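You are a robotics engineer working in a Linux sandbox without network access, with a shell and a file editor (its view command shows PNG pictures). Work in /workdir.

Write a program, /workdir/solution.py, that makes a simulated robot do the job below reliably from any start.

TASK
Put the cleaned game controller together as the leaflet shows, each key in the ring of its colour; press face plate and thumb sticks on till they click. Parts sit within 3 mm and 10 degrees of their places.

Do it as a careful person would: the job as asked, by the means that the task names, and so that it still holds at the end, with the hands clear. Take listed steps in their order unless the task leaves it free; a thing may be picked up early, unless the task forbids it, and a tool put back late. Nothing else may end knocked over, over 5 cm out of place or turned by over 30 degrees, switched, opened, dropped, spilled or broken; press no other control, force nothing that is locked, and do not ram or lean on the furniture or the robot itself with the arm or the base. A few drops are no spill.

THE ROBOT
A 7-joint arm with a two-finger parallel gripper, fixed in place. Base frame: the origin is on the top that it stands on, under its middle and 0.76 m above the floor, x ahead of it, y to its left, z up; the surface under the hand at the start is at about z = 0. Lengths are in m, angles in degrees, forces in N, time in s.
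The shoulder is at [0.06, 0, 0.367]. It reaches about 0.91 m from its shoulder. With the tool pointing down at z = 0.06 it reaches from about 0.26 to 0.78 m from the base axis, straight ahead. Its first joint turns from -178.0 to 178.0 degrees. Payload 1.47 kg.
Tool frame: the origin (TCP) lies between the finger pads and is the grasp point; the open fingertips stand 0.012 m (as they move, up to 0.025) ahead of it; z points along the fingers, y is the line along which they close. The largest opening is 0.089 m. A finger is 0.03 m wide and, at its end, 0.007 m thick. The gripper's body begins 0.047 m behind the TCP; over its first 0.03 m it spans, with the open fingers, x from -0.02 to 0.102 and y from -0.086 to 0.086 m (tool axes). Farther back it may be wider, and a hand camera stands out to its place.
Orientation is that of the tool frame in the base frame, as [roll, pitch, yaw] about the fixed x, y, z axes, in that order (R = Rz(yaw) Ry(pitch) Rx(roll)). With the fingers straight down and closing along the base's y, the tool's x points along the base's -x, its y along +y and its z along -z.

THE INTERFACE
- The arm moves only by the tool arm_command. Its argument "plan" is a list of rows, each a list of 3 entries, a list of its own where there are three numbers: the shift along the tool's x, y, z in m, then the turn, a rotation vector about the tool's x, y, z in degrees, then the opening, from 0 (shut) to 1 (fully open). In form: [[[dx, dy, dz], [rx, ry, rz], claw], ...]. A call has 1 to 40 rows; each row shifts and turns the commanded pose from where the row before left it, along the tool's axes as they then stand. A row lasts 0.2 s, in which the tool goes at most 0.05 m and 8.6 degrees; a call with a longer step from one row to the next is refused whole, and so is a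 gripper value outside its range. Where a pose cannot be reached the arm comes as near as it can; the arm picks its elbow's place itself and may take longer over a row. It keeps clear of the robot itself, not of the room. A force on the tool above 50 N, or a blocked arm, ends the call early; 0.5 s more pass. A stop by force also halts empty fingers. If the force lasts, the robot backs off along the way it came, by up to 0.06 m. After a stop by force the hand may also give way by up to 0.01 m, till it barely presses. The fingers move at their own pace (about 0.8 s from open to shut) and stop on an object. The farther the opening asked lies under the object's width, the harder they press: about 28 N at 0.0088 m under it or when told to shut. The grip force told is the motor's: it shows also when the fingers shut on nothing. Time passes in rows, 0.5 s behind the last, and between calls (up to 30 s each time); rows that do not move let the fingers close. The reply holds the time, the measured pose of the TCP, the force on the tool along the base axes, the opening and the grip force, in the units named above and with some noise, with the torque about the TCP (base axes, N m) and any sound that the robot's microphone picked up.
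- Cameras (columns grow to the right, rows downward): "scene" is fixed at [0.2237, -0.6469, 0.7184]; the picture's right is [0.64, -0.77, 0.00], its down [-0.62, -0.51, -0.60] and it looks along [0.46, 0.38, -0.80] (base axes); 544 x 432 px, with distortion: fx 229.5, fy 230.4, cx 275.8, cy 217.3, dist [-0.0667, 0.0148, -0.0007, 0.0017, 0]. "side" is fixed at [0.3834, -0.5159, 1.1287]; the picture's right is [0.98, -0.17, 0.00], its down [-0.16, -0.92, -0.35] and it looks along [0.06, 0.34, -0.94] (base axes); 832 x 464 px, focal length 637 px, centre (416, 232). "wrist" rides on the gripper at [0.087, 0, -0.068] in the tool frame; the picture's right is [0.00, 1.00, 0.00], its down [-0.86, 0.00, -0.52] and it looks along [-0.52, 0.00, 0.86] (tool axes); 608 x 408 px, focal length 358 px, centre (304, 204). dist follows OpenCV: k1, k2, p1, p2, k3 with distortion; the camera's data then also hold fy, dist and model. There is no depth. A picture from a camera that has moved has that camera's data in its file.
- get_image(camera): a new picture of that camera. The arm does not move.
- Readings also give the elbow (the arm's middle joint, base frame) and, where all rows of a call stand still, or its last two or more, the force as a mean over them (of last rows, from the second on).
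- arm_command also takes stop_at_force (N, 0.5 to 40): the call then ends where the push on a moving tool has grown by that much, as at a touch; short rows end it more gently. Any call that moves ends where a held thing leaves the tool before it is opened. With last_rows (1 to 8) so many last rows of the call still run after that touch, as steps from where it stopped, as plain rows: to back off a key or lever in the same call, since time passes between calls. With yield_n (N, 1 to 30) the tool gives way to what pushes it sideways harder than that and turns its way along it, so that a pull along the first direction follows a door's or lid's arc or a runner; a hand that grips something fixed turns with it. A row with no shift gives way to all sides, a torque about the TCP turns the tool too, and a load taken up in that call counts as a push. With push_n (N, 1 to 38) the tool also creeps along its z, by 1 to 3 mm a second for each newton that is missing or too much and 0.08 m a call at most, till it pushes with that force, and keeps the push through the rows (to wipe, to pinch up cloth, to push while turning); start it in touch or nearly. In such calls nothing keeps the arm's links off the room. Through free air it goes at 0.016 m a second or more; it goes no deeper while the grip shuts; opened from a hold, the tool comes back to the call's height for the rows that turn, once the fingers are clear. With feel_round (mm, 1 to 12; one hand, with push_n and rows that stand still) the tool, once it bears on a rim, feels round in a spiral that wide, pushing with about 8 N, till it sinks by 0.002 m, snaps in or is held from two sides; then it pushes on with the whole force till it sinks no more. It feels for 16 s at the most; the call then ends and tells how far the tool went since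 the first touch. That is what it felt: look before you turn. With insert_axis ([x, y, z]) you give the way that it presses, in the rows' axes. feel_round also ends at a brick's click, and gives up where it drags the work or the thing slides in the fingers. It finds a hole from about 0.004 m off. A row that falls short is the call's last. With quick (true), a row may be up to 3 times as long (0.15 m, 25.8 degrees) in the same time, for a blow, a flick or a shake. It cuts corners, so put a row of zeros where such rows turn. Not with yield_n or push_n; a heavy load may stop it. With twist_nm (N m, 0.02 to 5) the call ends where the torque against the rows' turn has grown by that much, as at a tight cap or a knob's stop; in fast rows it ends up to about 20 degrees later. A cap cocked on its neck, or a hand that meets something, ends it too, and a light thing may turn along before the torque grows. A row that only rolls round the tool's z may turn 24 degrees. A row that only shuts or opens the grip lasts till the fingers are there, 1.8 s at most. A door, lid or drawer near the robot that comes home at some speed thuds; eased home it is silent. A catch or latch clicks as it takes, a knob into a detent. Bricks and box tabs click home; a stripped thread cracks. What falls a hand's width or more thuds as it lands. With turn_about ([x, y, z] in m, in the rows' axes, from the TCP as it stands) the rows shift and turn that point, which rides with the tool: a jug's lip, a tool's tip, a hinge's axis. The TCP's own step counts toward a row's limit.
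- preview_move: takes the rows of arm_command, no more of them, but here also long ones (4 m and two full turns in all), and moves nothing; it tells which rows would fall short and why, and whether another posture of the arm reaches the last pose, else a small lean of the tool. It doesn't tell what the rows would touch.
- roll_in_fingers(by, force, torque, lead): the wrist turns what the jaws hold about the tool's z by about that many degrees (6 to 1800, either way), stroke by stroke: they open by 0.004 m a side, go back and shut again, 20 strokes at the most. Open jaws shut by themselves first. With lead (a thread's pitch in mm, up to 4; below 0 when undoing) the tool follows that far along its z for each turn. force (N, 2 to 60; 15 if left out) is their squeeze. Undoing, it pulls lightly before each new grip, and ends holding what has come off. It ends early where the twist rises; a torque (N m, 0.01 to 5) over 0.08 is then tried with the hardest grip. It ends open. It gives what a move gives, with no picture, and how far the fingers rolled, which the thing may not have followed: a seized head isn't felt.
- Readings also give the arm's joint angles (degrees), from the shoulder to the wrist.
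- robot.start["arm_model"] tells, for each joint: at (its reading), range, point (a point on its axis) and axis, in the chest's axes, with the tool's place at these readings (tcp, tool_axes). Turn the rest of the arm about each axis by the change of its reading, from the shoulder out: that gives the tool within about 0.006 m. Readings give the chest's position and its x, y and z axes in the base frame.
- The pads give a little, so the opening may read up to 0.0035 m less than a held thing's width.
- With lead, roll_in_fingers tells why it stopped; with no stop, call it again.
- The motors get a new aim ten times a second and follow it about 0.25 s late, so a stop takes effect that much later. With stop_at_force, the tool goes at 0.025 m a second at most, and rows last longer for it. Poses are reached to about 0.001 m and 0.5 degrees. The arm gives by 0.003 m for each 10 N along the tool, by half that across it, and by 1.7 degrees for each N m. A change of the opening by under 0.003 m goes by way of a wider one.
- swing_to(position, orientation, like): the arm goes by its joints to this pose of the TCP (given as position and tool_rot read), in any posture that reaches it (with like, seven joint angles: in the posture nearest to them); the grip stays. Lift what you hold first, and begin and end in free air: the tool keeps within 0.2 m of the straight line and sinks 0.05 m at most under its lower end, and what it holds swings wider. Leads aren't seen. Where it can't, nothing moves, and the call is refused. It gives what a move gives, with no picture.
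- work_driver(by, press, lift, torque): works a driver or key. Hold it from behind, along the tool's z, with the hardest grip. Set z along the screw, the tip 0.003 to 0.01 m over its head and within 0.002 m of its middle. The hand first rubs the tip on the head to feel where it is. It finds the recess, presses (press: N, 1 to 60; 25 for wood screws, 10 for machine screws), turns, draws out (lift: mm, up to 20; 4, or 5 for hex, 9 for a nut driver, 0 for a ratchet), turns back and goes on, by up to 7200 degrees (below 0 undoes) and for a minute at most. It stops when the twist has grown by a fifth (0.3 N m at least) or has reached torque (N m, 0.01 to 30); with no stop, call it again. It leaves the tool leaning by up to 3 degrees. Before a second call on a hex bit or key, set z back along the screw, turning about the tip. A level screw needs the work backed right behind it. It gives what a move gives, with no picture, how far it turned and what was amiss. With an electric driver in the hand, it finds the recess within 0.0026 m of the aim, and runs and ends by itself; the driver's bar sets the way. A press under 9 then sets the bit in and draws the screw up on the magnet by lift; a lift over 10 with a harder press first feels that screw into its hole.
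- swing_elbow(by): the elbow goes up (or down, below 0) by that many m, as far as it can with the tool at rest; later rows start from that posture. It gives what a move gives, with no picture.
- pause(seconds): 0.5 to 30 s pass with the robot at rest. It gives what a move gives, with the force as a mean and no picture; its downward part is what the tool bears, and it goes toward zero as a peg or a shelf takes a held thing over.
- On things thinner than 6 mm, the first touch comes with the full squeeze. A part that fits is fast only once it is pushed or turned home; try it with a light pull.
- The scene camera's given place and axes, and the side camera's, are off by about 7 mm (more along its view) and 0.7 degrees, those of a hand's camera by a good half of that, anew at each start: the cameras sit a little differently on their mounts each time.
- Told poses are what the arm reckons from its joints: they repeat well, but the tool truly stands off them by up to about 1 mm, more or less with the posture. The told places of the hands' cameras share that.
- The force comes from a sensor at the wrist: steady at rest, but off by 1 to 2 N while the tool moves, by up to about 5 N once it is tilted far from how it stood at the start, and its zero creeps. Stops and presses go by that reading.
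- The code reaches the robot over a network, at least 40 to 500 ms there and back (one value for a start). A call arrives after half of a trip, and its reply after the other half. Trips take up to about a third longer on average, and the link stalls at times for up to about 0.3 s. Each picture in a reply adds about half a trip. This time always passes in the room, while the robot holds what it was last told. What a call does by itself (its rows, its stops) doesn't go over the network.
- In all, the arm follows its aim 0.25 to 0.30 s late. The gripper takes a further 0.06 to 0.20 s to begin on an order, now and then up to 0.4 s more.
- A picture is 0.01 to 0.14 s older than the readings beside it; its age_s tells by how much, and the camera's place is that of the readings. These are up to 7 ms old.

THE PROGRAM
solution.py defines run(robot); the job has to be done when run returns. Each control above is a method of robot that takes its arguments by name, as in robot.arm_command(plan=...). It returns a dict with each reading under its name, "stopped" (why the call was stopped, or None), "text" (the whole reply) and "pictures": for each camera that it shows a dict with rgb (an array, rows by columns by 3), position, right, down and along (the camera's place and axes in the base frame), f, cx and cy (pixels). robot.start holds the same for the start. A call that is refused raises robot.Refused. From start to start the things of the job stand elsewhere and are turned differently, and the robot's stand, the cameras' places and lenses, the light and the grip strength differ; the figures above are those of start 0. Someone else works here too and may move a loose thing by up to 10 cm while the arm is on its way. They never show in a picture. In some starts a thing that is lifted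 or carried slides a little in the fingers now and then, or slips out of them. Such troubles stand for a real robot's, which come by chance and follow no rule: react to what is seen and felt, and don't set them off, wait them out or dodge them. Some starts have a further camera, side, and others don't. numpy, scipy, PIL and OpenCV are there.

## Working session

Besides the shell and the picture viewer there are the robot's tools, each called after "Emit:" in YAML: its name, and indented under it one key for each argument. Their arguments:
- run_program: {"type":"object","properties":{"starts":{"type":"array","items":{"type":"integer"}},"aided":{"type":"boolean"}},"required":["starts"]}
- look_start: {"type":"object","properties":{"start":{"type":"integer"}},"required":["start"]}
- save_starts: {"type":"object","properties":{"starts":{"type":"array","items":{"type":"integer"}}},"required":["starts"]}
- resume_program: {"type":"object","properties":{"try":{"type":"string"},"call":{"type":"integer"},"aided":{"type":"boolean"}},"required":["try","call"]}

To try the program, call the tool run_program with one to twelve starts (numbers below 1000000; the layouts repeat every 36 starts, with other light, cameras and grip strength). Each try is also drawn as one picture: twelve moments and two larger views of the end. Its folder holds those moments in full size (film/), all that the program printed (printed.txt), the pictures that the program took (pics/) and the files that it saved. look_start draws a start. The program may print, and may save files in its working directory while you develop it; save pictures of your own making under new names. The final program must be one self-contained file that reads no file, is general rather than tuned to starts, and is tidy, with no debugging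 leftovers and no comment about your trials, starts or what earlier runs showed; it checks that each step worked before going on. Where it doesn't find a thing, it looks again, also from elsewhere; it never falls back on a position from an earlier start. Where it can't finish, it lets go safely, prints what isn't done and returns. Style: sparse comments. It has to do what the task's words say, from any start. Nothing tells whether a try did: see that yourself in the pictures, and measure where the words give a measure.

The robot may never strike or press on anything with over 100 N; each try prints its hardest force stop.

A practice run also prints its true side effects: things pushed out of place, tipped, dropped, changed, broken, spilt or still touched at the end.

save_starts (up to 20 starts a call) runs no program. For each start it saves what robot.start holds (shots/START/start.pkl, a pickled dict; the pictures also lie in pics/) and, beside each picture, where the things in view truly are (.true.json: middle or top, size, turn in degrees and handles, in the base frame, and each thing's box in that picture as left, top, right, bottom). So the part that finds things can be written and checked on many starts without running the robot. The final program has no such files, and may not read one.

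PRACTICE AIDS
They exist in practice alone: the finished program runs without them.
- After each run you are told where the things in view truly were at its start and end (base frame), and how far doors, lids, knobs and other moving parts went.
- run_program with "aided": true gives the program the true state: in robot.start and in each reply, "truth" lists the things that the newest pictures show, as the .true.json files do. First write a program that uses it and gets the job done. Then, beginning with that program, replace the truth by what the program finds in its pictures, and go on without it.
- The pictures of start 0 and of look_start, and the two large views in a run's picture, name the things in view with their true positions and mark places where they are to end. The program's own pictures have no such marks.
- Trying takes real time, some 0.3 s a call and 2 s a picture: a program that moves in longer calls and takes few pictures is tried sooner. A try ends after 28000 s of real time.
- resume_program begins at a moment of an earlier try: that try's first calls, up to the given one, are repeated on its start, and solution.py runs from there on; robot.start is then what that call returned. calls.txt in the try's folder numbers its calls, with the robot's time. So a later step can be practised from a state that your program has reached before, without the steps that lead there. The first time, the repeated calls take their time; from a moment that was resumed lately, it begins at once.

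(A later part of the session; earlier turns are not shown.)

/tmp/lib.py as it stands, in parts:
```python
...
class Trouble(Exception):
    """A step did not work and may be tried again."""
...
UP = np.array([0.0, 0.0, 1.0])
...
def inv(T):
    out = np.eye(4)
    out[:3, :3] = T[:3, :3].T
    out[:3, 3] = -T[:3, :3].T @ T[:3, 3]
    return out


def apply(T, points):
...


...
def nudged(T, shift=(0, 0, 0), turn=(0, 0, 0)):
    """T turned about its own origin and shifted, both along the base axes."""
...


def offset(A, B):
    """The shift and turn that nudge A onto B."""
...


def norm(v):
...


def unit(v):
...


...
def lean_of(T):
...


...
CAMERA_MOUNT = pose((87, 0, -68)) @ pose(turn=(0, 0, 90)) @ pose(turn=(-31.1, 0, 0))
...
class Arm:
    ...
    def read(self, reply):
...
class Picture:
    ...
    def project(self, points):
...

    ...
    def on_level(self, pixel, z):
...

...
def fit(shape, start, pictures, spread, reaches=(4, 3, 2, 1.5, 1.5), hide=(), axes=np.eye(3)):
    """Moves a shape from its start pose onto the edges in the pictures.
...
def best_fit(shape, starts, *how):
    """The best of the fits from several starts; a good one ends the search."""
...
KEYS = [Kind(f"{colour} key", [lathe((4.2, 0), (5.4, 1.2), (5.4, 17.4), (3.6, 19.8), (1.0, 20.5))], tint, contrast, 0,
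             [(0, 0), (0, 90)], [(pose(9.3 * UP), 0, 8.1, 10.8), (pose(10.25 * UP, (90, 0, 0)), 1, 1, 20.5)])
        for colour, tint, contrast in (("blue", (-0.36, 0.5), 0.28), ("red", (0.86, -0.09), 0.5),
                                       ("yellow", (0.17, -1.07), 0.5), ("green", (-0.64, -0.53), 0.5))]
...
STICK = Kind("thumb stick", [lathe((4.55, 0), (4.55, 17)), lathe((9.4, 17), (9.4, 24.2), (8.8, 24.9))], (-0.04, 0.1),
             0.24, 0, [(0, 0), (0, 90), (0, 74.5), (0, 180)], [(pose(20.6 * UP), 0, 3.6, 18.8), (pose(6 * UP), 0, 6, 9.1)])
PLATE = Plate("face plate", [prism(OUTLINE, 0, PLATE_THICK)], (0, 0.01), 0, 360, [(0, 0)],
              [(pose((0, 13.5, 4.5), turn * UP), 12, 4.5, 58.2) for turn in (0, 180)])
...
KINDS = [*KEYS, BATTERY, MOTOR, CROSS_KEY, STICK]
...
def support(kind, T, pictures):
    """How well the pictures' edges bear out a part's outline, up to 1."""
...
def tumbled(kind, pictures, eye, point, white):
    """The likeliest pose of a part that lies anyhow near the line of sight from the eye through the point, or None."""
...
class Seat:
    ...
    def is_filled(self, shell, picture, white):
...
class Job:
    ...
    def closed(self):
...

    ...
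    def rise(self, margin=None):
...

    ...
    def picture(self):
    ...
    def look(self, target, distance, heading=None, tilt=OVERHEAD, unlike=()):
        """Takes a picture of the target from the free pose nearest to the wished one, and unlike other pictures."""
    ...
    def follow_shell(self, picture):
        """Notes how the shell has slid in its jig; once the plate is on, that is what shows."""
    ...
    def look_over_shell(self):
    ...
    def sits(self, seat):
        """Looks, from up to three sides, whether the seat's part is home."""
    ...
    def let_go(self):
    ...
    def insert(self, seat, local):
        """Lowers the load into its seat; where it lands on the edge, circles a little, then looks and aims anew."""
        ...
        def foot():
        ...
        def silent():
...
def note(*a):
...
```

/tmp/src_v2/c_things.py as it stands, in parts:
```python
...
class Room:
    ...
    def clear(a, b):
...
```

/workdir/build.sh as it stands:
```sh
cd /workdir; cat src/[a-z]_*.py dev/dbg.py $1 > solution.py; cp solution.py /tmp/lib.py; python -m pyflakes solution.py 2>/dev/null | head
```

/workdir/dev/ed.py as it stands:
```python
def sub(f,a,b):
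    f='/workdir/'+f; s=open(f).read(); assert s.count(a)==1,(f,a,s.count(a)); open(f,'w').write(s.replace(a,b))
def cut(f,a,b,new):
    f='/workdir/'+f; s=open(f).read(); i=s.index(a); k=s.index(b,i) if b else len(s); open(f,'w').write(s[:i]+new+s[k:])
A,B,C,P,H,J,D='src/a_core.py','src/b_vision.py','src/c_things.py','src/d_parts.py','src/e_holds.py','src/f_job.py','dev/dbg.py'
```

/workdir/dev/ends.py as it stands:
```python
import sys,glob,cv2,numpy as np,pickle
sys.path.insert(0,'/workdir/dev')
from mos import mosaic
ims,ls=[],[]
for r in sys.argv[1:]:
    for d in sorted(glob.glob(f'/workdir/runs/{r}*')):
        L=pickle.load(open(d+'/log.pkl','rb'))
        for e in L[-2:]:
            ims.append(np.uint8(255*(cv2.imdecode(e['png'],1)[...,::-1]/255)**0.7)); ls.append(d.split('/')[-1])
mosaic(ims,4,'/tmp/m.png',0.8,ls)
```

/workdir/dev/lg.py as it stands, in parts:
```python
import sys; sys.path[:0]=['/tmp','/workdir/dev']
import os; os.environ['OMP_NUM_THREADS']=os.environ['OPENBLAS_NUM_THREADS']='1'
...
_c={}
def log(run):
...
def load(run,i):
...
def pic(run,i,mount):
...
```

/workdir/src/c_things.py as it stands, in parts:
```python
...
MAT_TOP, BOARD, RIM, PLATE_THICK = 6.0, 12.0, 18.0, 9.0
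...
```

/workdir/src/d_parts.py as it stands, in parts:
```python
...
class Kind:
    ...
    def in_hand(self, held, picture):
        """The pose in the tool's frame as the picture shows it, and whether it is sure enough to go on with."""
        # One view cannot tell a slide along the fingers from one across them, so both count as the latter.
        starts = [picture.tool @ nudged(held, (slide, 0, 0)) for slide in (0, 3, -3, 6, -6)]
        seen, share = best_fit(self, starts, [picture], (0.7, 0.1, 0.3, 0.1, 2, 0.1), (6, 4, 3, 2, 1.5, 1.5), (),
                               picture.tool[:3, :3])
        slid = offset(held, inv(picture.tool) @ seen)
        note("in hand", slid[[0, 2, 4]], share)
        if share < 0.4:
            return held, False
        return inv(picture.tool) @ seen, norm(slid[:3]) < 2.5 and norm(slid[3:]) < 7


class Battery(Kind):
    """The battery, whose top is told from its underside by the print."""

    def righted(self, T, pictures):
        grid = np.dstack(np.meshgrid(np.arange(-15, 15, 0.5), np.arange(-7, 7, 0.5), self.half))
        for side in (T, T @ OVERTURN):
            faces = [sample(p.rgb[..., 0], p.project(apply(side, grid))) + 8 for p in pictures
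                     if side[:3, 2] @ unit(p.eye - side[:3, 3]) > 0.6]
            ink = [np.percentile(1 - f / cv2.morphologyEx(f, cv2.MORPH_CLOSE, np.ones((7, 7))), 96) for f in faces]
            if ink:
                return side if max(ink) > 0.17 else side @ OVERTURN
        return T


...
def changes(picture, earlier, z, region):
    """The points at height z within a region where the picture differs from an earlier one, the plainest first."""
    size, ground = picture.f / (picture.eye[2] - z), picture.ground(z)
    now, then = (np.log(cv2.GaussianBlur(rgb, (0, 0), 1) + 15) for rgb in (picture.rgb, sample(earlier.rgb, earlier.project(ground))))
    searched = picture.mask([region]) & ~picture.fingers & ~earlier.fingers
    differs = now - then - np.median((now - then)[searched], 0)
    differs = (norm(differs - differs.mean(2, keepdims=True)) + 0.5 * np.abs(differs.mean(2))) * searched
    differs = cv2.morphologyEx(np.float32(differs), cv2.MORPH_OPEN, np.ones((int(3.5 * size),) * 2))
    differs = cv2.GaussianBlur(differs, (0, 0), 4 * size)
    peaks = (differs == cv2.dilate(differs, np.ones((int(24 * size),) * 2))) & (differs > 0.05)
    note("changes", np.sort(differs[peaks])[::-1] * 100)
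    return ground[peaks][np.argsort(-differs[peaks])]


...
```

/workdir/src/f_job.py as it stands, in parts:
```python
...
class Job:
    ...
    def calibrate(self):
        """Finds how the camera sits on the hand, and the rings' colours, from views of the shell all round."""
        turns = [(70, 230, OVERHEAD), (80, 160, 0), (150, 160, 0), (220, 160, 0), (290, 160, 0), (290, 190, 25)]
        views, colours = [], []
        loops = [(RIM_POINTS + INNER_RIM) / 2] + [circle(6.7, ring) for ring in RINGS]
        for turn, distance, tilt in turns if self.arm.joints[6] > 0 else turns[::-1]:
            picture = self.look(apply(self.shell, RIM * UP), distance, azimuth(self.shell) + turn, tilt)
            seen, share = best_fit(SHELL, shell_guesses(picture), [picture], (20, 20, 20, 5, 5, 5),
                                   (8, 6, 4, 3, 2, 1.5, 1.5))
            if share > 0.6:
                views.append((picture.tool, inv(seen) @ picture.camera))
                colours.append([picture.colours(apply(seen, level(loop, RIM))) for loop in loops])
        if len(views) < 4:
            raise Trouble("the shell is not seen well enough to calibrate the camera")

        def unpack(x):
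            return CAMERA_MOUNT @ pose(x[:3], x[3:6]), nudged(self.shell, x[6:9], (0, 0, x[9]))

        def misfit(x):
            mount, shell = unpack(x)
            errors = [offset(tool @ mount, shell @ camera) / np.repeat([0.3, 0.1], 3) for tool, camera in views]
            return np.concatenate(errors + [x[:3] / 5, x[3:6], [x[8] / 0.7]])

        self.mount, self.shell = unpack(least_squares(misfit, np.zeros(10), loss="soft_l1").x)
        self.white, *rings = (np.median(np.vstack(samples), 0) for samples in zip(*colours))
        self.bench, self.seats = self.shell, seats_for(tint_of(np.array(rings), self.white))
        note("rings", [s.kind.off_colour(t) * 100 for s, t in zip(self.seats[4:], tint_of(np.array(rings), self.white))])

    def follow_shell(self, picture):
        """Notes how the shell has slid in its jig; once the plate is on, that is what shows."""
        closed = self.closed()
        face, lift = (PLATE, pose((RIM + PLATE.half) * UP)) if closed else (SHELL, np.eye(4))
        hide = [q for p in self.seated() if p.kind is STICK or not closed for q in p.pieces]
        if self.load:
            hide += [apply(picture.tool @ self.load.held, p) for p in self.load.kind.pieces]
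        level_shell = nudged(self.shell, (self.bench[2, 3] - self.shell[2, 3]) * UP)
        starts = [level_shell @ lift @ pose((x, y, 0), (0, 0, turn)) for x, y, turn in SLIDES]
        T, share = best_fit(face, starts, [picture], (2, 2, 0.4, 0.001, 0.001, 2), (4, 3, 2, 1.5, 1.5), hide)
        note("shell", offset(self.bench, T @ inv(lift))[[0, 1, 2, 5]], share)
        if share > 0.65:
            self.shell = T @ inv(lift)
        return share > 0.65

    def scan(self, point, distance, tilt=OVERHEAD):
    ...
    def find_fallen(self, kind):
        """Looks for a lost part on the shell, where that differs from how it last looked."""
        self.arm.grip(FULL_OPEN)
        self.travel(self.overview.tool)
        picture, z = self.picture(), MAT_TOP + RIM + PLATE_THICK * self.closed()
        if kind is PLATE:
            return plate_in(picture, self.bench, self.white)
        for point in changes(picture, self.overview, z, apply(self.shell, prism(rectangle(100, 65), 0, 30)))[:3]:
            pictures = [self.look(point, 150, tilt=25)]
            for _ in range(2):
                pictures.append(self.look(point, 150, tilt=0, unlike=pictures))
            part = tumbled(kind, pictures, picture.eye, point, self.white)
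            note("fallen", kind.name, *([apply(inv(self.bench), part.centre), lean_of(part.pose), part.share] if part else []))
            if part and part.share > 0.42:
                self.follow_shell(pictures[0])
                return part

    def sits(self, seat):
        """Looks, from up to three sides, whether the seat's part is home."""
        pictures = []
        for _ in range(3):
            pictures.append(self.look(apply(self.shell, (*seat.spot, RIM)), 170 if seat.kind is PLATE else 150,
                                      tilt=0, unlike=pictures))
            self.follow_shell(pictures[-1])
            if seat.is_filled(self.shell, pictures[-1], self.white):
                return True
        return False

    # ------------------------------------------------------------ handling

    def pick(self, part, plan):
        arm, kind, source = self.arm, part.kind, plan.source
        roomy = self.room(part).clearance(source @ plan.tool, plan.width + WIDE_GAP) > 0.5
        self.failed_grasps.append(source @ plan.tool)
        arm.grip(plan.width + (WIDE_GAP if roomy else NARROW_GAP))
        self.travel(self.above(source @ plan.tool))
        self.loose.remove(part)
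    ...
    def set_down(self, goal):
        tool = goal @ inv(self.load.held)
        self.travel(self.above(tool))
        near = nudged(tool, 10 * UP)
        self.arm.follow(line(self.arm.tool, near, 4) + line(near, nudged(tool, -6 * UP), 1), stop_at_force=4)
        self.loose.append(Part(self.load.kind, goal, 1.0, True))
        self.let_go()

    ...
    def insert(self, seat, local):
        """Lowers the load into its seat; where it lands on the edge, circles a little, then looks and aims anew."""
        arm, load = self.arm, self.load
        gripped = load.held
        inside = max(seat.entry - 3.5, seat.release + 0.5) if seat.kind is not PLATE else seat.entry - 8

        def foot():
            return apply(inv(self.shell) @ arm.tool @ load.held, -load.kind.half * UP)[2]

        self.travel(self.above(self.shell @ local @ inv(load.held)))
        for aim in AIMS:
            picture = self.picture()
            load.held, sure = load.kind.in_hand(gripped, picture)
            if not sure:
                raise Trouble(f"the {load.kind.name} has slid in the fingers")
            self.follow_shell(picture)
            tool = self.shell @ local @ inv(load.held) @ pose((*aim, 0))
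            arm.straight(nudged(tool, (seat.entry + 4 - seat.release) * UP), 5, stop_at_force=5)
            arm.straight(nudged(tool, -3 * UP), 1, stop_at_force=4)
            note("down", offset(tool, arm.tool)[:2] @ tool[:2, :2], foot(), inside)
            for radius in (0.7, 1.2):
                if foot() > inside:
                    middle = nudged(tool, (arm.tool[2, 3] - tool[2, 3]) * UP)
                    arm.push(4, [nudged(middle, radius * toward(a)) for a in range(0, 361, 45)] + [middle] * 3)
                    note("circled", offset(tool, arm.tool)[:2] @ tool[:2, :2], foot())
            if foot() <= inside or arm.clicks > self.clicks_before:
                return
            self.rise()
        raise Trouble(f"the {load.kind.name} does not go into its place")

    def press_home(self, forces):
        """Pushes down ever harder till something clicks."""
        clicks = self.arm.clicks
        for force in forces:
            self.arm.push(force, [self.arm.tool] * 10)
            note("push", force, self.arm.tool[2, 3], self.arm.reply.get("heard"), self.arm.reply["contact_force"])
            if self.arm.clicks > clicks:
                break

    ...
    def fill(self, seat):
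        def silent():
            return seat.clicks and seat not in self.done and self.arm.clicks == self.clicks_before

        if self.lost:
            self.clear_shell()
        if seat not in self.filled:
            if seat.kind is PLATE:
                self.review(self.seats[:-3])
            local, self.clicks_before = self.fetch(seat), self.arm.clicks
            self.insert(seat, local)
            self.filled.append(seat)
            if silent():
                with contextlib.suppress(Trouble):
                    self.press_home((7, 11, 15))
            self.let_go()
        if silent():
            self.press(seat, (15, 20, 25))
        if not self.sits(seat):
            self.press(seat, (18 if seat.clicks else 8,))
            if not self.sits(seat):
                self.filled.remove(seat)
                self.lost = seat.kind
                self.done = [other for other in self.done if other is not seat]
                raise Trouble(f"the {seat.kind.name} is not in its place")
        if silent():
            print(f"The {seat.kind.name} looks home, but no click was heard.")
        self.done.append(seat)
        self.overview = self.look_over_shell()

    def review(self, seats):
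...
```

```bash
cd /workdir && cat > dev/t_hand.py <<'E'
from lg import *
import re,collections
lib.note=lambda *a:None
num=lambda s:[float(x) for x in re.findall(r'-?\d+\.?\d*',s)]
def cases(*pre):
  for d in sorted(sum((glob.glob('/workdir/runs/'+a+'*') for a in pre),[])):
    try: L=open(d+'/notes.txt').read().split('\n')
    except: continue
    run=d.split('/')[-1]
    for i,l in enumerate(L):
        if ' in hand ' in l and 'gripped' in L[i-1]:
            j,p=load(run,int(l.split()[1][1:]))
            dn=num(L[i+2].split('down')[1])[2] if 'down' in L[i+2] else None
            if j.load.kind is not PLATE: yield run,l.split()[1],j,p,num(l.split('in hand')[1]),dn
    import lg; lg._c.clear()
if __name__=='__main__':
  S=collections.defaultdict(list)
  for run,pi,j,p,old,dn in cases('044','045','046','047'):
    k,g=j.load.kind,j.load.held
    T,sh=fit(k,p.tool@g,[p],(0.7, 0.1, 0.3, 0.1, 2, 0.1),(6, 4, 3, 2, 1.5, 1.5),(),p.tool[:3,:3]); a=offset(g,inv(p.tool)@T)
    U,sh2=fit(k,T,[p],(5,0.5,5,0.1,2,0.1),(3, 2, 1.5, 1.5,1.5,1.5),(),p.tool[:3,:3]); b=offset(g,inv(p.tool)@U)
    los=unit(g[:3,3]-j.mount[:3,3]); perp=np.array([los[2],0,-los[0]])
    row=[a[0],a[2],a[4],sh,b[:3]@los,b[:3]@perp,b[1],b[4],sh2]
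    S['key' if k in KEYS else k.name].append(row)
    if k is STICK or abs(old[0]-a[0])>0.5 or dn is None: print(run,pi,k.name,old,dn,np.array(row[:3]),round(sh,2),np.array(row[4:8]),round(sh2,2))
  np.set_printoptions(precision=2)
  for k,v in S.items(): v=np.array(v); print(k,len(v),np.median(v,0),v.std(0))
E
python dev/t_hand.py
```

```text
044_start46 p19 battery [0.8, -0.8, 4.3, 0.86] 5.36 [ 0.3 -0.3  4. ] 0.73 [-2.7  0.1  0.6  5.1] 0.97
044_start46 p76 thumb stick [-0.1, 0.1, 1.6, 0.81] 23.43 [-0.1  0.1  1.6] 0.81 [ 0.7 -0.1  0.1  1.5] 0.78
044_start46 p82 thumb stick [-1.7, 0.2, -0.1, 0.68] 27.81 [-1.2 -0.3  0.8] 0.65 [ 0.  -1.   0.1  0.5] 0.66
044_start55 p19 battery [0.8, -0.9, 1.3, 0.9] 5.08 [-0.1 -0.3  2.7] 0.68 [-3.6 -0.   0.   4.1] 0.95
044_start55 p93 thumb stick [-0.8, -0.2, 1.2, 0.91] 22.73 [-0.8 -0.2  1.2] 0.91 [-0.2 -0.7 -0.1  1.6] 0.9
044_start55 p99 thumb stick [-0.8, -0.3, 0.7, 0.83] 23.71 [-0.8 -0.3  0.7] 0.83 [-0.5 -0.8 -0.   0.8] 0.82
044_start64 p57 yellow key [-1.4, 0.3, 0.1, 0.7] 11.62 [-0.2 -0.1  2.4] 0.58 [-2.2 -0.3 -0.2  2.6] 0.97
044_start64 p75 thumb stick [-0.6, 0.5, -0.3, 0.84] 29.29 [-0.1  0.1  0.6] 0.8 [ 1.1 -0.1 -0.   0.5] 0.87
044_start64 p81 thumb stick [-0.6, -0.1, 0.5, 0.72] 28.26 [-0.6 -0.1  0.5] 0.72 [ 1.  -0.5 -0.1  0.9] 0.61
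045_start54 p42 cross key [2.7, -0.0, 1.8, 0.7] None [2.3 0.3 1.6] 0.7 [-1.9  2.  -0.1  2. ] 0.72
045_start57 p52 yellow key [2.7, -0.0, -0.4, 0.67] None [-0.2 -0.1  2. ] 0.59 [-2.6 -0.4 -0.   2.3] 0.93
045_start57 p74 thumb stick [-0.6, -0.2, 0.7, 0.94] 22.01 [-0.6 -0.2  0.7] 0.94 [-0.2 -0.6  0.1  0.6] 0.94
045_start57 p80 thumb stick [-1.8, 0.1, -0.4, 0.57] 29.16 [-1.2 -0.3  0.8] 0.55 [-1.4 -0.9  0.4 -0.2] 0.71
045_start70 p16 battery [-0.8, 0.5, 1.8, 0.65] 11.31 [ 0.3 -0.3  2.5] 0.4 [-4.   0.1 -0.5  3.8] 0.85
045_start70 p37 cross key [2.9, 0.4, 1.6, 0.8] None [-0.7 -0.1  3.3] 0.48 [-1.8 -0.7 -0.   6.8] 0.53
045_start70 p95 thumb stick [-0.7, -0.3, 1.0, 0.87] 28.13 [-0.7 -0.3  1. ] 0.87 [-0.4 -0.7  0.1  1.3] 0.92
045_start70 p101 thumb stick [-0.3, -0.1, -0.3, 0.61] 24.92 [-0.3 -0.1 -0.3] 0.61 [-0.7 -0.2 -0.1 -1. ] 0.72
045_start71 p16 battery [-0.8, 0.2, 3.1, 0.65] 8.63 [-0.  -0.5  3.5] 0.48 [-2.8 -0.3 -0.   4.3] 0.91
045_start71 p81 thumb stick [-0.3, -0.2, 4.1, 0.93] 21.82 [-0.3 -0.2  4.1] 0.93 [-0.  -0.3  0.1  4.3] 0.93
045_start71 p87 thumb stick [-0.3, 0.3, 0.7, 0.92] 24.36 [-0.3  0.3  0.7] 0.92 [ 1.6 -0.1  0.1  0.7] 0.97
045_start84 p24 battery [-0.9, 0.4, 3.1, 0.67] 4.49 [-0.1 -0.2  3.3] 0.6 [-3.4 -0.1  0.8  4.9] 0.96
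045_start84 p81 thumb stick [1.0, -0.4, -2.4, 0.8] 22.93 [ 0.2  0.2 -0.2] 0.69 [ 2.2  0.2 -0.2  1.1] 0.91
045_start84 p87 thumb stick [-1.1, 0.5, 0.2, 0.74] 21.69 [-0.6  0.1  0.6] 0.72 [ 1.4 -0.5 -0.2  0.6] 0.79
046_start39 p31 motor [3.1, -0.0, -0.0, 0.57] None [-0.9 -0.2  1.3] 0.41 [ 0.5 -0.8  0.1  1.6] 0.48
046_start39 p79 yellow key [-1.8, 0.1, 2.8, 0.66] 16.61 [-0.4 -0.2  1.6] 0.61 [-3.9 -0.7 -0.   1.9] 0.71
046_start39 p97 thumb stick [3.2, -0.6, -0.9, 0.67] None [1.4 0.5 0.8] 0.49 [ 0.6  1.3 -0.4 -0.1] 0.84
046_start39 p101 thumb stick [-3.5, 0.4, 0.4, 0.74] None [-2.4 -0.5 -0.6] 0.7 [ 1.5 -2.1  0.  -0.7] 0.7
046_start39 p105 thumb stick [-1.2, 0.3, 1.3, 0.82] 21.74 [-0.7 -0.2  0.9] 0.71 [-1.5 -0.4 -0.2 -0.5] 0.77
046_start39 p111 thumb stick [-0.1, 0.1, 1.4, 0.73] 22.85 [-0.1  0.1  1.4] 0.73 [ 0.4 -0.   0.2  1.4] 0.84
046_start41 p70 thumb stick [-0.1, -0.1, -2.7, 0.85] 24.6 [-0.1 -0.1 -2.7] 0.85 [ 3.1 -0.4  0.   0.8] 0.95
046_start41 p76 thumb stick [-1.8, 0.2, 0.4, 0.69] 28.99 [-1.3 -0.2  0.6] 0.69 [ 1.  -1.1  0.3  0.3] 0.77
046_start42 p16 battery [-0.6, 0.2, 2.8, 0.68] 11.45 [-0.  -0.3  2.9] 0.6 [-3.1 -0.1 -0.1  4.3] 0.91
046_start42 p63 green key [5.7, -0.0, -0.2, 0.26] None [ 0. -0.  0.] 0.0 [-0. -0.  0.  0.] 0.0
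046_start42 p92 thumb stick [-1.4, 0.3, 0.7, 0.79] 29.36 [-0.9 -0.2  1.3] 0.69 [ 0.5 -0.8  0.1  2.2] 0.62
046_start42 p98 thumb stick [0.3, -0.6, 0.9, 0.69] 22.19 [-0.3 -0.2  0.6] 0.64 [-0.6 -0.2  0.2  0.7] 0.66
046_start43 p64 yellow key [1.4, -0.2, -2.0, 0.62] 12.1 [0.7 0.1 1.7] 0.55 [-3.8  0.2  0.   1.9] 0.74
046_start43 p82 thumb stick [-1.6, 0.3, -0.1, 0.54] 23.19 [-1.1 -0.1 -0.2] 0.52 [ 0.2 -0.8 -0.5 -1.1] 0.69
046_start43 p88 thumb stick [-0.3, 0.2, -0.1, 0.81] 23.46 [-0.3  0.2 -0.1] 0.81 [ 1.6 -0.2 -0.   0.4] 0.88
046_start90 p73 thumb stick [-0.4, 0.2, 0.9, 0.95] 21.71 [-0.4  0.2  0.9] 0.95 [ 0.9 -0.2  0.   1. ] 0.91
046_start90 p79 thumb stick [-0.5, -0.1, 0.4, 0.81] 21.91 [-0.5 -0.1  0.4] 0.81 [-0.  -0.4 -0.1  0.4] 0.75
047_start120 p16 battery [0.9, -0.8, 3.6, 0.69] 4.52 [ 0.4 -0.3  3.2] 0.56 [-3.   0.   0.6  3.6] 0.82
047_start120 p77 thumb stick [-0.8, -0.5, 1.1, 0.7] 29.11 [-0.8 -0.5  1.1] 0.7 [-1.4 -0.8  0.   0.6] 0.83
047_start120 p86 thumb stick [-1.8, 0.2, 0.3, 0.58] 28.53 [-1.2 -0.3  0.8] 0.57 [-1.2 -0.9  0.5 -0.3] 0.7
047_start137 p35 motor [3.0, 0.0, 2.9, 0.72] None [2.2 0.6 2. ] 0.7 [1.3 2.  0.  1. ] 0.92
047_start137 p39 motor [-0.7, 0.5, 0.0, 0.78] 10.3 [-0.2  0.   0.5] 0.73 [ 0.8 -0.2  0.   0.2] 0.78
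047_start137 p85 thumb stick [-0.4, -0.1, -0.1, 0.73] 29.58 [-0.4 -0.1 -0.1] 0.73 [ 0.3 -0.4  0.2 -0.3] 0.78
047_start137 p91 thumb stick [-1.4, 0.3, -0.6, 0.73] 27.53 [-0.8 -0.1 -0.2] 0.7 [ 1.  -0.7  0.1 -0.3] 0.7
047_start45 p70 thumb stick [-0.3, 0.2, 0.8, 0.95] 22.71 [-0.3  0.2  0.8] 0.95 [ 1.2 -0.1 -0.   1.1] 0.93
047_start45 p76 thumb stick [-1.9, -0.5, 0.6, 0.77] 27.43 [-1.9 -0.5  0.6] 0.77 [ 0.2 -1.7  0.1  0.3] 0.81
047_start47 p73 thumb stick [-0.4, -0.1, 0.9, 0.85] 24.27 [-0.4 -0.1  0.9] 0.85 [-0.1 -0.4  0.   0.8] 0.86
047_start47 p79 thumb stick [-0.3, -0.6, 0.7, 0.77] 23.7 [-0.9 -0.2  1. ] 0.72 [-0.1 -0.7  0.   0.9] 0.72
047_start53 p16 battery [1.1, -0.9, 2.7, 0.92] 4.95 [ 0.5 -0.4  2.3] 0.75 [-2.7  0.2  0.5  3.5] 0.92
047_start53 p52 yellow key [1.3, -0.3, -0.4, 0.58] 16.42 [ 0.3 -0.   1.7] 0.29 [-6.  -0.1  0.   2.2] 0.59
047_start53 p70 thumb stick [-0.4, 0.0, 0.8, 0.87] 24.38 [-0.4  0.   0.8] 0.87 [ 0.6 -0.3  0.   0.9] 0.85
047_start53 p76 thumb stick [-0.9, -0.2, 0.4, 0.88] 23.63 [-0.9 -0.2  0.4] 0.88 [ 0.  -0.7  0.2  0.1] 0.93
047_start73 p77 thumb stick [-1.7, 0.2, 0.5, 0.65] 28.54 [-1.2 -0.2  1.1] 0.64 [-0.  -0.9  0.5  1. ] 0.79
047_start73 p83 thumb stick [-0.2, -0.6, -0.6, 0.74] 29.56 [-0.8 -0.2  0.3] 0.6 [ 0.9 -0.8  0.3  0.3] 0.71
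047_start76 p16 battery [-3.0, -0.7, -1.4, 0.75] None [-3.  -0.7 -1.4] 0.75 [-5.7 -2.2  0.   0.5] 0.92
047_start76 p78 thumb stick [-0.0, 0.1, 1.1, 0.93] 22.18 [-0.   0.1  1.1] 0.93 [ 0.3  0.  -0.1  1.2] 0.92
047_start76 p84 thumb stick [-0.2, -0.0, 0.8, 0.95] 23.25 [-0.2 -0.   0.8] 0.95 [ 0.3 -0.2 -0.1  0.9] 0.94
battery 27 [ 0.05 -0.32  2.82  0.73 -2.68 -0.1   0.    3.71  0.93] [0.72 0.2  1.92 0.15 1.46 0.49 0.31 1.7  0.05]
motor 55 [-0.04 -0.1   0.44  0.85 -0.49 -0.09  0.02  0.64  0.88] [0.59 0.17 0.41 0.09 0.74 0.52 0.09 0.35 0.06]
cross key 26 [-0.35 -0.08  1.33  0.72  0.1  -0.29  0.03  1.49  0.76] [0.65 0.2  1.07 0.09 0.98 0.54 0.12 1.5  0.09]
key 97 [-0.18 -0.13  2.22  0.9  -0.82 -0.19  0.03  2.33  0.94] [0.44 0.1  0.71 0.16 1.1  0.37 0.1  0.72 0.13]
thumb stick 40 [-0.6  -0.14  0.74  0.73  0.28 -0.46  0.04  0.66  0.82] [0.6  0.21 0.9  0.13 0.95 0.54 0.19 0.91 0.1 ]
```

```bash
cd /workdir && cp -r src /tmp/src_v4 && cat > dev/t_tmp.py <<'E'
from lg import *
import re,collections,lg
lib.note=lambda *a:R_.append(a)
S=collections.defaultdict(list); sh=[]
for d in sorted(sum((glob.glob('/workdir/runs/'+a+'*') for a in ('044','045','046','047')),[])):
    run=d.split('/')[-1]; L=open(d+'/notes.txt').read().split('\n')
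    for i,l in enumerate(L):
        if ' shell [' in l and run!='047_start44': sh.append((float(l.split()[-1]),run,l.split()[1],L[i-1][9:30]))
    G=log(run)
    for i in range(1,len(G)):
        j,p=load(run,i) if G[i]['state']['bench'] is not None and len(G[i]['state']['filled']) and any(f' p{i-1} sits' in l for l in L) and not any(f' p{i} ' in l and 'sits' in l for l in L) else (None,None)
        if j is None or abs(norm(p.eye-apply(j.shell,RIM*UP))-240)>100 or norm(p.project(apply(j.shell,RIM*UP))-p.centre)>130: continue
        R_=[]; j.follow_shell(p); s=j.filled[-1]; ok=s.is_filled(j.shell,p,j.white)
        S[s.kind.name].append((ok,R_[-1][3],R_[-1][4],norm(R_[-1][2][:2])))
        if not ok: print(run,i,R_)
    lg._c.clear()
np.set_printoptions(precision=2)
for k,v in S.items(): v=np.array(v,float); print(k,len(v),v.mean(0),v.min(0),v.max(0))
print(*sorted(sh)[:12],sep='\n')
E
python dev/t_tmp.py; cat runs/04[4-7]*/notes.txt | grep " sits " | awk '{print $(NF-1)}' | sort -n | awk '{a[int($1*10)]++} END{for(k=-1;k<10;k++) print k/10,a[k]}'
```

```text
044_start55 83 [('shell', array([ 1. , -0.4,  0.3,  0.2]), np.float64(0.9809688581314879)), ('sits', 'green key', array([-1.6, -0.5, -0. ]), np.float64(0.7153478337892218), np.float64(0.010205684047853497))]
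045_start84 71 [('shell', array([-1.1, -0.9,  0.1, -1.1]), np.float64(0.9717813051146384)), ('sits', 'green key', array([-1.6, -0.5, -0. ]), np.float64(0.6752576754073902), np.float64(0.020101565188551766))]
047_start120 88 [('shell', array([ 0.2,  1.5,  0.8, -0.8]), np.float64(0.9948051948051948)), ('sits', 'thumb stick', array([ 0.5, -1.1, -0.1]), np.float64(0.028359182857621977), np.float64(0.04507489851828339))]
battery 26 [1.   0.89 0.02 0.48] [1.   0.85 0.   0.09] [1.   0.91 0.07 0.86]
motor 50 [1.   0.8  0.06 0.6 ] [1.   0.65 0.02 0.19] [1.   0.89 0.11 1.21]
cross key 24 [1.   0.48 0.03 0.59] [1.   0.43 0.   0.29] [1.   0.55 0.06 1.21]
blue key 24 [1.   0.72 0.04 0.53] [1.   0.63 0.02 0.26] [1.   0.81 0.08 0.81]
red key 24 [1.   0.61 0.03 0.74] [1.   0.54 0.   0.57] [1.   0.67 0.06 0.94]
yellow key 24 [1.   0.79 0.01 0.43] [1.   0.69 0.   0.1 ] [1.   0.89 0.03 0.73]
green key 24 [0.92 0.69 0.01 0.84] [0.   0.46 0.   0.11] [1.   0.81 0.03 1.73]
face plate 19 [1.   0.86 0.02 0.01] [1.   0.83 0.01 0.  ] [1.   0.88 0.03 0.01]
thumb stick 57 [0.98 0.82 0.03 0.37] [0.   0.03 0.   0.05] [1.   0.87 0.06 1.23]
(0.0, '044_start55', 'p87', 'in hand [-0.3 0.2 0.3')
(0.0, '046_start43', 'p76', 'in hand [-1.1 0.4 0.1')
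(0.0, '046_start90', 'p67', 'in hand [-1.0 0.5 -4.')
(0.62, '045_start84', 'p75', 'in hand [-0.0 1.2 -0.')
(0.65, '044_start48', 'p69', 'circled [-0.6 -0.6] 1')
(0.67, '044_start48', 'p29', 'in hand [-0.0 -0.1 -0')
(0.69, '044_start48', 'p35', 'in hand [ 0.7 0.2 -0.')
(0.69, '044_start48', 'p68', 'in hand [0.6 0.1 1.0]')
(0.7, '047_start120', 'p92', 'sits thumb stick [-0.')
(0.7, '047_start120', 'p93', 'push 18 82.00 None [-')
(0.73, '044_start48', 'p36', 'down [0.0 0.6] 11.26 ')
(0.73, '044_start48', 'p72', 'sits green key [0.1 0')
-0.1 
0 5
0.1 2
0.2 
0.3 5
0.4 32
0.5 36
0.6 109
0.7 206
0.8 93
0.9 20
```

```bash
cd /workdir && cat > /tmp/e.py <<'E'
import sys; sys.path.insert(0,'/workdir/dev')
from ed import *
cut(P,'''        # One view cannot tell a slide''','''

class Battery''','''        starts = [picture.tool @ nudged(held, (slide, 0, 0)) for slide in (0, 3, -3, 6, -6)]
        seen, share = best_fit(self, starts, [picture], (4, 0.4, 4, 0.1, 2, 0.1), (6, 4, 3, 2, 1.5, 1.5), (),
                               picture.tool[:3, :3])
        if share < 0.4:
            return held, False
        # One view tells little of a slide along its line of sight, so that part of it is left out.
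        slid, sight = offset(held, inv(picture.tool) @ seen), unit(held[:3, 3] - CAMERA_MOUNT[:3, 3])
        across = (slid[:3] - (slid[:3] @ sight) * sight) * (1, 0, 1)
        note("in hand", np.r_[across[::2], slid[4], slid[:3] @ sight], share)
        return nudged(held, across, slid[3:]), norm(across) < 1.6 and slid[:3] @ sight < 4 and abs(slid[4]) < 9
''')
sub(J,'''        if share > 0.65:
            self.shell = T @ inv(lift)
        return share > 0.65
''','''        if share > 0.6:
            self.shell = T @ inv(lift)
        return share > 0.3
''')
sub(J,'''            self.follow_shell(picture)
            tool = self.shell''','''            if not self.follow_shell(picture) and load.kind is not PLATE:
                raise Trouble("the shell is no longer in its jig")
            tool = self.shell''')
sub(J,'''            if foot() <= inside or arm.clicks > self.clicks_before:
                return
            self.rise()
''','''            entered = foot() <= inside
            if entered and seat.clicks and not self.clicked():
                with contextlib.suppress(Trouble):
                    self.press_home((7, 11, 15))
                entered = foot() < seat.home + 5.5
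            if entered or self.clicked():
                return
            self.rise()
''')
sub(J,'''    def press_home(self''','''    def clicked(self):
        return self.arm.clicks > self.clicks_before

    def press_home(self''')
sub(J,'''            return seat.clicks and seat not in self.done and self.arm.clicks == self.clicks_before''','''            return seat.clicks and seat not in self.done and not self.clicked()''')
sub(J,'''            if silent():
                with contextlib.suppress(Trouble):
                    self.press_home((7, 11, 15))
            self.let_go()''','''            self.let_go()''')
sub(J,'''        self.done.append(seat)
        self.overview = self.look_over_shell()
''','''        self.done.append(seat)
''')
cut(J,'    def sits(self, seat):','    # ------------------------------------------------------------ handling','''    def sits(self, seat):
        """Whether two of up to four views show the seat's part at home."""
        pictures, votes = [], 0
        while votes < 2 and len(pictures) - votes < 3:
            pictures.append(self.look(apply(self.shell, (*seat.spot, RIM)), 170 if seat.kind is PLATE else 150, tilt=0,
                                      unlike=pictures) if pictures else self.look_over_shell())
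            self.follow_shell(pictures[-1])
            votes += seat.is_filled(self.shell, pictures[-1], self.white)
        if votes == 2:
            self.overview = pictures[0]
        return votes == 2

''')
E
python /tmp/e.py && sh build.sh && cat > dev/t_fallen.py <<'E'
from lg import *
import re,lg
lib.note=lambda *a:None
for d in sorted(sum((glob.glob('/workdir/runs/'+a+'*') for a in sys.argv[1:]),[])):
    run=d.split('/')[-1]
    try: L=open(d+'/notes.txt').read().split('\n'); G=log(run)
    except Exception: continue
    for l in L:
        if ' changes ' in l: first=int(l.split()[1][1:])
        m=re.search(r'p(\d+) fallen ([a-z ]+) \[.* (\S+)$',l)
        if m and float(m.group(3))>0.3:
            i=int(m.group(1)); kind=next(k for k in KINDS if k.name==m.group(2))
            j,p=load(run,i); P=[pic(run,k,j.mount) for k in (i-2,i-1,i)]; now=pic(run,first,j.mount)
            old=[k for k in range(first) if norm(offset(G[k]['tool'],now.tool))<2 and not any(f' p{k} changes' in x for x in L)]
            if not old: continue
            then=pic(run,old[-1],j.mount)
            point=P[0].on_level(P[0].centre,24+9*j.closed()); part=tumbled(kind,P,now.eye,point,j.white)
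            if part: print(run,i,old[-1],kind.name,apply(inv(j.bench),part.centre),round(lean_of(part.pose)),round(part.share,2),'now %.2f then %.2f'%(support(kind,part.pose,[now]),support(kind,part.pose,[then])))
    lg._c.clear()
E
python dev/t_fallen.py 03 04
```

```text
031_start0 19 7 battery [13.8 25.8 17.1] 27 0.82 now 0.76 then 0.18
031_start0 24 7 battery [14.  25.9 17.1] 26 0.82 now 0.70 then 0.17
031_start0 29 7 battery [13.7 25.7 16.9] 26 0.84 now 0.79 then 0.20
031_start0 34 7 battery [13.7 25.6 17.2] 27 0.83 now 0.81 then 0.20
031_start0 39 7 battery [13.7 25.5 16.9] 26 0.84 now 0.81 then 0.22
031_start0 44 7 battery [13.7 25.3 16.9] 26 0.84 now 0.83 then 0.23
031_start0 49 7 battery [13.5 25.4 16.7] 26 0.82 now 0.77 then 0.24
032_start0 19 7 battery [11.6 22.9 19.5] 34 0.83 now 0.82 then 0.20
032_start0 33 26 motor [-27.6 -35.4   5.9] 1 0.62 now 0.53 then 0.04
032_start0 47 40 motor [ 62.6 -29.4  15.1] 89 0.62 now 0.54 then 0.29
032_start0 51 40 motor [ 62.3 -29.7  14.8] 88 0.59 now 0.38 then 0.29
032_start0 55 40 motor [ 62.  -28.6  16.4] 97 0.69 now 0.49 then 0.46
032_start0 59 40 motor [ 62.1 -28.5  16.3] 98 0.68 now 0.47 then 0.46
032_start0 63 40 motor [ 62.5 -29.3  15.4] 89 0.63 now 0.50 then 0.29
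032_start0 67 40 motor [ 62.3 -29.   15.9] 95 0.65 now 0.52 then 0.36
032_start0 71 40 motor [ 62.4 -29.   15.7] 93 0.65 now 0.55 then 0.36
032_start22 19 7 battery [ 2.8 31.7 20.2] 143 0.8 now 0.78 then 0.00
032_start22 23 7 battery [ 2.8 31.8 20.1] 144 0.78 now 0.77 then 0.01
032_start22 27 7 battery [ 2.8 31.5 20. ] 143 0.8 now 0.78 then -0.03
032_start22 31 7 battery [ 2.7 31.7 20.1] 143 0.8 now 0.80 then -0.00
032_start22 35 7 battery [ 2.6 31.6 20. ] 143 0.79 now 0.79 then -0.02
032_start22 39 7 battery [ 2.8 31.6 20.3] 143 0.79 now 0.78 then -0.01
032_start22 43 7 battery [ 2.7 31.6 19.8] 143 0.79 now 0.77 then -0.02
033_start0 19 7 battery [43.6 22.4 23.5] 1 0.8 now 0.80 then -0.09
033_start0 37 30 motor [-63.  -27.9  15.5] 42 0.65 now 0.46 then 0.14
033_start0 42 30 motor [-63.2 -27.1  15.2] 52 0.61 now 0.50 then 0.17
033_start0 56 49 motor [ 63.5 -35.8  17.9] 1 0.63 now 0.51 then 0.22
033_start0 70 63 cross key [-24.1  26.3  25.5] 90 0.6 now 0.49 then 0.00
033_start0 78 63 cross key [123.3 -58.1   9.5] 92 0.44 now 0.42 then 0.43
033_start0 102 95 blue key [40.2 17.8 26.6] 178 0.7 now 0.69 then -0.07
033_start0 116 95 blue key [107.6 -40.9  10.5] 1 0.73 now 0.56 then -0.13
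033_start0 148 141 yellow key [120.8  11.3   6. ] 90 0.88 now 0.80 then 0.02
033_start0 160 141 yellow key [87.7 -3.7 20.2] 1 0.82 now 0.80 then -0.10
033_start0 174 167 green key [ 59.6 -11.6  17.6] 91 0.62 now 0.75 then 0.10
033_start0 179 167 green key [ 60.2 -11.8  18.2] 92 0.66 now 0.68 then 0.10
033_start0 183 167 green key [ 60.3 -12.   17.6] 90 0.61 now 0.74 then 0.10
033_start0 188 167 green key [ 60.2 -11.9  17.7] 91 0.65 now 0.75 then 0.10
033_start0 192 167 green key [ 60.1 -11.8  18.2] 91 0.65 now 0.73 then 0.11
033_start0 197 167 green key [ 61.  -11.9  17.8] 92 0.61 now 0.68 then 0.11
033_start0 202 167 green key [ 60.6 -11.7  18.1] 93 0.66 now 0.75 then 0.11
038_start0 39 30 cross key [-50.2  20.   21.5] 1 0.48 now 0.52 then 0.30
039_start0 34 27 thumb stick [-6.6 15.  35.5] 74 0.72 now 0.77 then -0.03
039_start0 48 41 thumb stick [49.  14.4 36.7] 96 0.65 now 0.54 then -0.06
045_start54 19 7 battery [111.7 -27.7   5.9] 2 0.84 now 0.70 then 0.01
046_start39 35 27 motor [105.1 -35.3   6.9] 3 0.58 now 0.54 then 0.01
046_start42 67 59 green key [ 81.6 -45.6   9.2] 176 0.52 now 0.40 then -0.10
047_start44 37 24 motor [19.1 -2.  15.2] 62 0.44 now 0.39 then 0.45
```

```bash
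cd /workdir && grep -h -A1 " changes " runs/03[2-9]*/notes.txt runs/04*/notes.txt | grep -v '^--' | cut -c6-110 | paste - - | cut -c1-170 | awk 'NR%1==0' | tail -75
```

```text
p16 changes [111.2  5.0]	p19 fallen battery [11.6 22.9 19.5] 34.48 0.83
p30 changes [46.3 7.8 7.7 6.6 6.0 6.0 5.7]	p33 fallen motor [-27.6 -35.4  5.9] 0.79 0.62
p44 changes [36.3 6.5 5.1]	p47 fallen motor [ 62.5 -29.4 15.3] 88.58 0.63
p48 changes [39.0 5.9 5.4]	p51 fallen motor [ 62.3 -29.7 14.8] 88.24 0.59
p52 changes [36.7 6.4 5.8 5.6 5.1]	p55 fallen motor [ 62.0 -28.5 16.5] 97.59 0.69
p56 changes [36.4 6.3]	p59 fallen motor [ 62.1 -28.5 16.3] 97.85 0.68
p60 changes [38.9]	p63 fallen motor [ 62.5 -29.4 15.4] 88.63 0.62
p64 changes [37.9 7.2 5.1]	p67 fallen motor [ 62.2 -28.8 16.2] 97.79 0.66
p68 changes [36.5 5.9]	p71 fallen motor [ 62.6 -29.3 15.3] 90.00 0.64
p16 changes [92.6]	p19 fallen battery [ 2.8 31.7 20.2] 142.74 0.80
p20 changes [92.3]	p23 fallen battery [ 2.8 31.8 20.1] 143.49 0.78
p24 changes [92.4 5.5]	p27 fallen battery [ 2.8 31.5 20.0] 142.98 0.80
p28 changes [92.2]	p31 fallen battery [ 2.7 31.7 20.1] 143.06 0.80
p32 changes [92.5]	p35 fallen battery [ 2.6 31.6 20.0] 142.98 0.79
p36 changes [92.4 5.4]	p39 fallen battery [ 2.8 31.6 20.3] 142.72 0.79
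p40 changes [92.6]	p43 fallen battery [ 2.7 31.6 19.8] 142.95 0.79
p16 changes [140.9  8.8  5.9]	p19 fallen battery [43.6 22.4 23.5] 0.85 0.80
p34 changes [29.2 16.7 6.6 6.1 5.7 5.4 5.0]	p37 fallen motor [-62.9 -28.2 15.9] 34.30 0.63
p39 changes [22.1 15.1 6.9 6.2 6.0 5.6 5.3]	p42 fallen motor [-63.2 -27.1 15.1] 50.64 0.61
p53 changes [60.6]	p56 fallen motor [ 63.5 -35.8 17.8] 0.62 0.63
p67 changes [88.9 8.9 6.9 6.7 6.2 5.4]	p70 fallen cross key [-24.1 26.3 25.5] 90.12 0.60
p72 changes [7.6 5.9]	p75 fallen cross key [13.3 -2.5 14.8] 69.83 0.26
p80 changes [8.4 5.8 5.8 5.1]	p83 fallen cross key [13.7 -2.7 16.1] 53.95 0.22
p99 changes [33.2 7.1 6.0 5.3 5.2]	p102 fallen blue key [40.2 17.8 26.7] 178.09 0.70
p113 changes [35.3 6.2 6.1 5.8 5.1]	p116 fallen blue key [107.6 -41.0  8.6] 178.43 0.73
p131 changes []	p137 found red key [226.3 -29.8 10.9] 0.05 0.88
p145 changes [7.7 5.4]	p148 fallen yellow key [120.8 11.3  5.9] 90.20 0.88
p157 changes [90.0 11.7 6.3 5.6 5.2]	p160 fallen yellow key [87.7 -3.7 20.2] 1.42 0.82
p171 changes [30.3 5.7 5.3 5.2]	p174 fallen green key [51.1 6.5 14.9] 160.81 0.67
p176 changes [29.3 6.7 6.3 6.2 5.7]	p179 fallen green key [ 60.2 -11.6 18.3] 91.46 0.67
p180 changes [29.6 6.4]	p183 fallen green key [51.2 6.7 15.1] 161.91 0.64
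p185 changes [29.0 7.1 5.1]	p188 fallen green key [ 60.1 -11.8 17.6] 96.37 0.64
p189 changes [28.9 6.2 5.6 5.2]	p192 fallen green key [50.5 6.9 17.4] 18.57 0.66
p194 changes [29.3 6.7]	p197 fallen green key [51.0 6.4 15.0] 161.60 0.67
p199 changes [28.5 7.9 6.1]	p202 fallen green key [50.9 6.5 15.4] 160.88 0.66
p0 changes [92.1 65.9 58.1 53.8 24.2 9.8 9.7 7.9 7.5 6.3 5.4]	p3 fallen green key [85.2 28.9 7.7] 117.59 0.00
p7 changes [92.8 66.3 58.5 52.8 24.6 10.3 6.2 6.2 5.7 5.5]	p10 fallen green key [85.4 28.6 7.0] 114.35 0.00
p14 changes [93.2 66.1 58.3 53.7 24.4 10.5 8.7 7.6 6.4 6.4 6.4]	p17 fallen green key [85.5 27.5 10.9] 121.11 0.00
p36 changes [30.5 8.6 7.4 7.4 6.9 6.4 6.4 6.4 6.2 5.9 5.1 5.0]	p39 fallen cross key [-50.2 19.9 21.5] 1.12 0.48
p6 changes [21.9]	p9 fallen green key [ 8.0 74.2 10.6] 1.59 0.76
p31 changes [52.7]	p34 fallen thumb stick [-6.5 15.0 35.5] 74.07 0.72
p45 changes [58.0]	p48 fallen thumb stick [49.0 14.5 36.8] 96.17 0.65
p25 changes []	p27 found motor [261.4 104.1  6.9] 0.06 0.53
p16 changes [120.6]	p19 fallen battery [111.7 -27.7  5.9] 1.92 0.84
p22 changes [5.4 5.2]	p25 fallen motor [63.5 17.6 15.5] 23.86 0.00
p38 changes []	p43 TROUBLE no free pose for the hand
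p53 changes [13.5 13.5 13.2 12.1 10.6 9.2 8.0 5.5 5.2]	p56 fallen red key [ 8.3 26.0 32.4] 16.08 0.00
p46 changes []	p49 found red key [ 48.4 -166.2  -0.8] 89.99 0.77
p32 changes [39.1 7.2 6.9 6.5 6.3 6.2 5.5]	p35 fallen motor [105.2 -35.3  6.8] 3.73 0.58
p64 changes []	p69 found yellow key [ 204.8 -123.9  -0.2] 90.00 0.74
p40 changes [9.1 6.6 6.3 5.0]	p43 fallen blue key [-11.5 26.1 18.6] 59.90 0.00
p64 changes [43.0 8.3 6.3 5.5 5.0]	p67 fallen green key [ 81.6 -45.6  9.1] 176.19 0.52
p73 changes []	p75 found thumb stick [200.2  9.4 11.4] 0.13 0.77
p96 changes [6.7 5.8]	p99 fallen thumb stick [-76.7 -10.2 24.3] 91.18 0.15
p28 changes [14.9 14.0 11.6 9.5 7.9 7.6 7.6 5.2]	p31 fallen motor [-46.2 -49.9 23.9] 4.92 0.00
```

```bash
cd /workdir && cat > /tmp/e.py <<'E'
import sys; sys.path.insert(0,'/workdir/dev')
from ed import *
sub(P,'& (differs > 0.05)','& (differs > 0.09)')
sub(J,'''            if part and part.share > 0.42:
                self.follow_shell(pictures[0])
                return part
''','''            if part and part.share > 0.35:
                novelty = support(kind, part.pose, [picture]) - support(kind, part.pose, [self.overview])
                if part.share + novelty > 0.58:
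                    self.follow_shell(pictures[0])
                    return part
''')
E
python /tmp/e.py && sh build.sh; python dev/ends.py 047; grep -c "no route" runs/04[5-7]*/notes.txt; grep -n "no route" runs/047_start120/notes.txt | head -3;  grep -B3 -m1 "no route" runs/047_start120/notes.txt; awk '$1>1255 && $1<1300' runs/047_start120/moves.txt | cut -c1-150
```

```text
runs/045_start54/notes.txt:0
runs/045_start57/notes.txt:0
runs/045_start65/notes.txt:0
runs/045_start70/notes.txt:0
runs/045_start71/notes.txt:0
runs/045_start84/notes.txt:0
runs/046_start101/notes.txt:0
runs/046_start37/notes.txt:0
runs/046_start39/notes.txt:6
runs/046_start40/notes.txt:0
runs/046_start41/notes.txt:0
runs/046_start42/notes.txt:2
runs/046_start43/notes.txt:2
runs/046_start90/notes.txt:0
runs/047_start120/notes.txt:158
runs/047_start137/notes.txt:0
runs/047_start44/notes.txt:0
runs/047_start45/notes.txt:0
runs/047_start47/notes.txt:0
runs/047_start53/notes.txt:0
runs/047_start73/notes.txt:0
runs/047_start76/notes.txt:0
159: 969 p114 no route [ -27.6  29.1  19.9 102.3  20.5  64.9 -125.4] [-13.4 59.4  4.0 64.2 12.8 41.0 134.5] False
160: 969 p114 no route [ -27.6  29.1  19.9 102.3  20.5  64.9 -125.4] [-13.4 59.4  4.0 64.2 12.8 41.0 134.5] True
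161: 969 p114 no route [ -27.6  29.1  19.9 102.3  20.5  64.9 -125.4] [-21.5 60.7 17.4 64.4 -3.7 40.4 142.5] False
 870 p96 changes [6.7 5.8]
 881 p99 fallen thumb stick [-76.7 -10.2 24.3] 91.18 0.15
 896 p102 fallen thumb stick [-71.8 -30.0 28.0] 118.87 0.20
 969 p114 no route [ -27.6  29.1  19.9 102.3  20.5  64.9 -125.4] [-13.4 59.4  4.0 64.2 12.8 41.0 134.5] False
1259.9 [339.1 271.6 236.3] t-20 w88.8 F[-0.6 -0.6 -0.8]   q[-18.7, 46.7, 16.0, 69.6, 3.8, 50.9, 131.4]
1261.3 [338.6 271.8 176. ] t-20 w88.8 F[-0.6 -0.6 -1.1]   q[-16.7, 50.7, 12.8, 72.1, 6.8, 44.3, 128.4]
1263.2 [338.6 271.7 128.9] t-20 w88.8 F[-0.6 -0.7 -0.9]   q[-18.8, 55.6, 16.2, 72.5, 2.6, 39.4, 129.5]
1266.7 [338.4 279.4 140.1] t-20 w88.8 F[-0.4 -0.4 -0.7]   q[-6.8, 54.6, -1.0, 69.6, 21.5, 43.6, 120.9]
1268.1 [338.6 278.6 119.5] t-20 w88.8 F[-1.3 -0.1 -0.7]   q[1.3, 57.6, -14.0, 68.7, 36.9, 45.0, 113.1]
1274.8 [338.7 278.8 120. ] t-20 w88.8 F[-0.6 -0.5 -0.9]   q[1.3, 57.6, -13.9, 68.6, 36.7, 45.1, 113.3]
```

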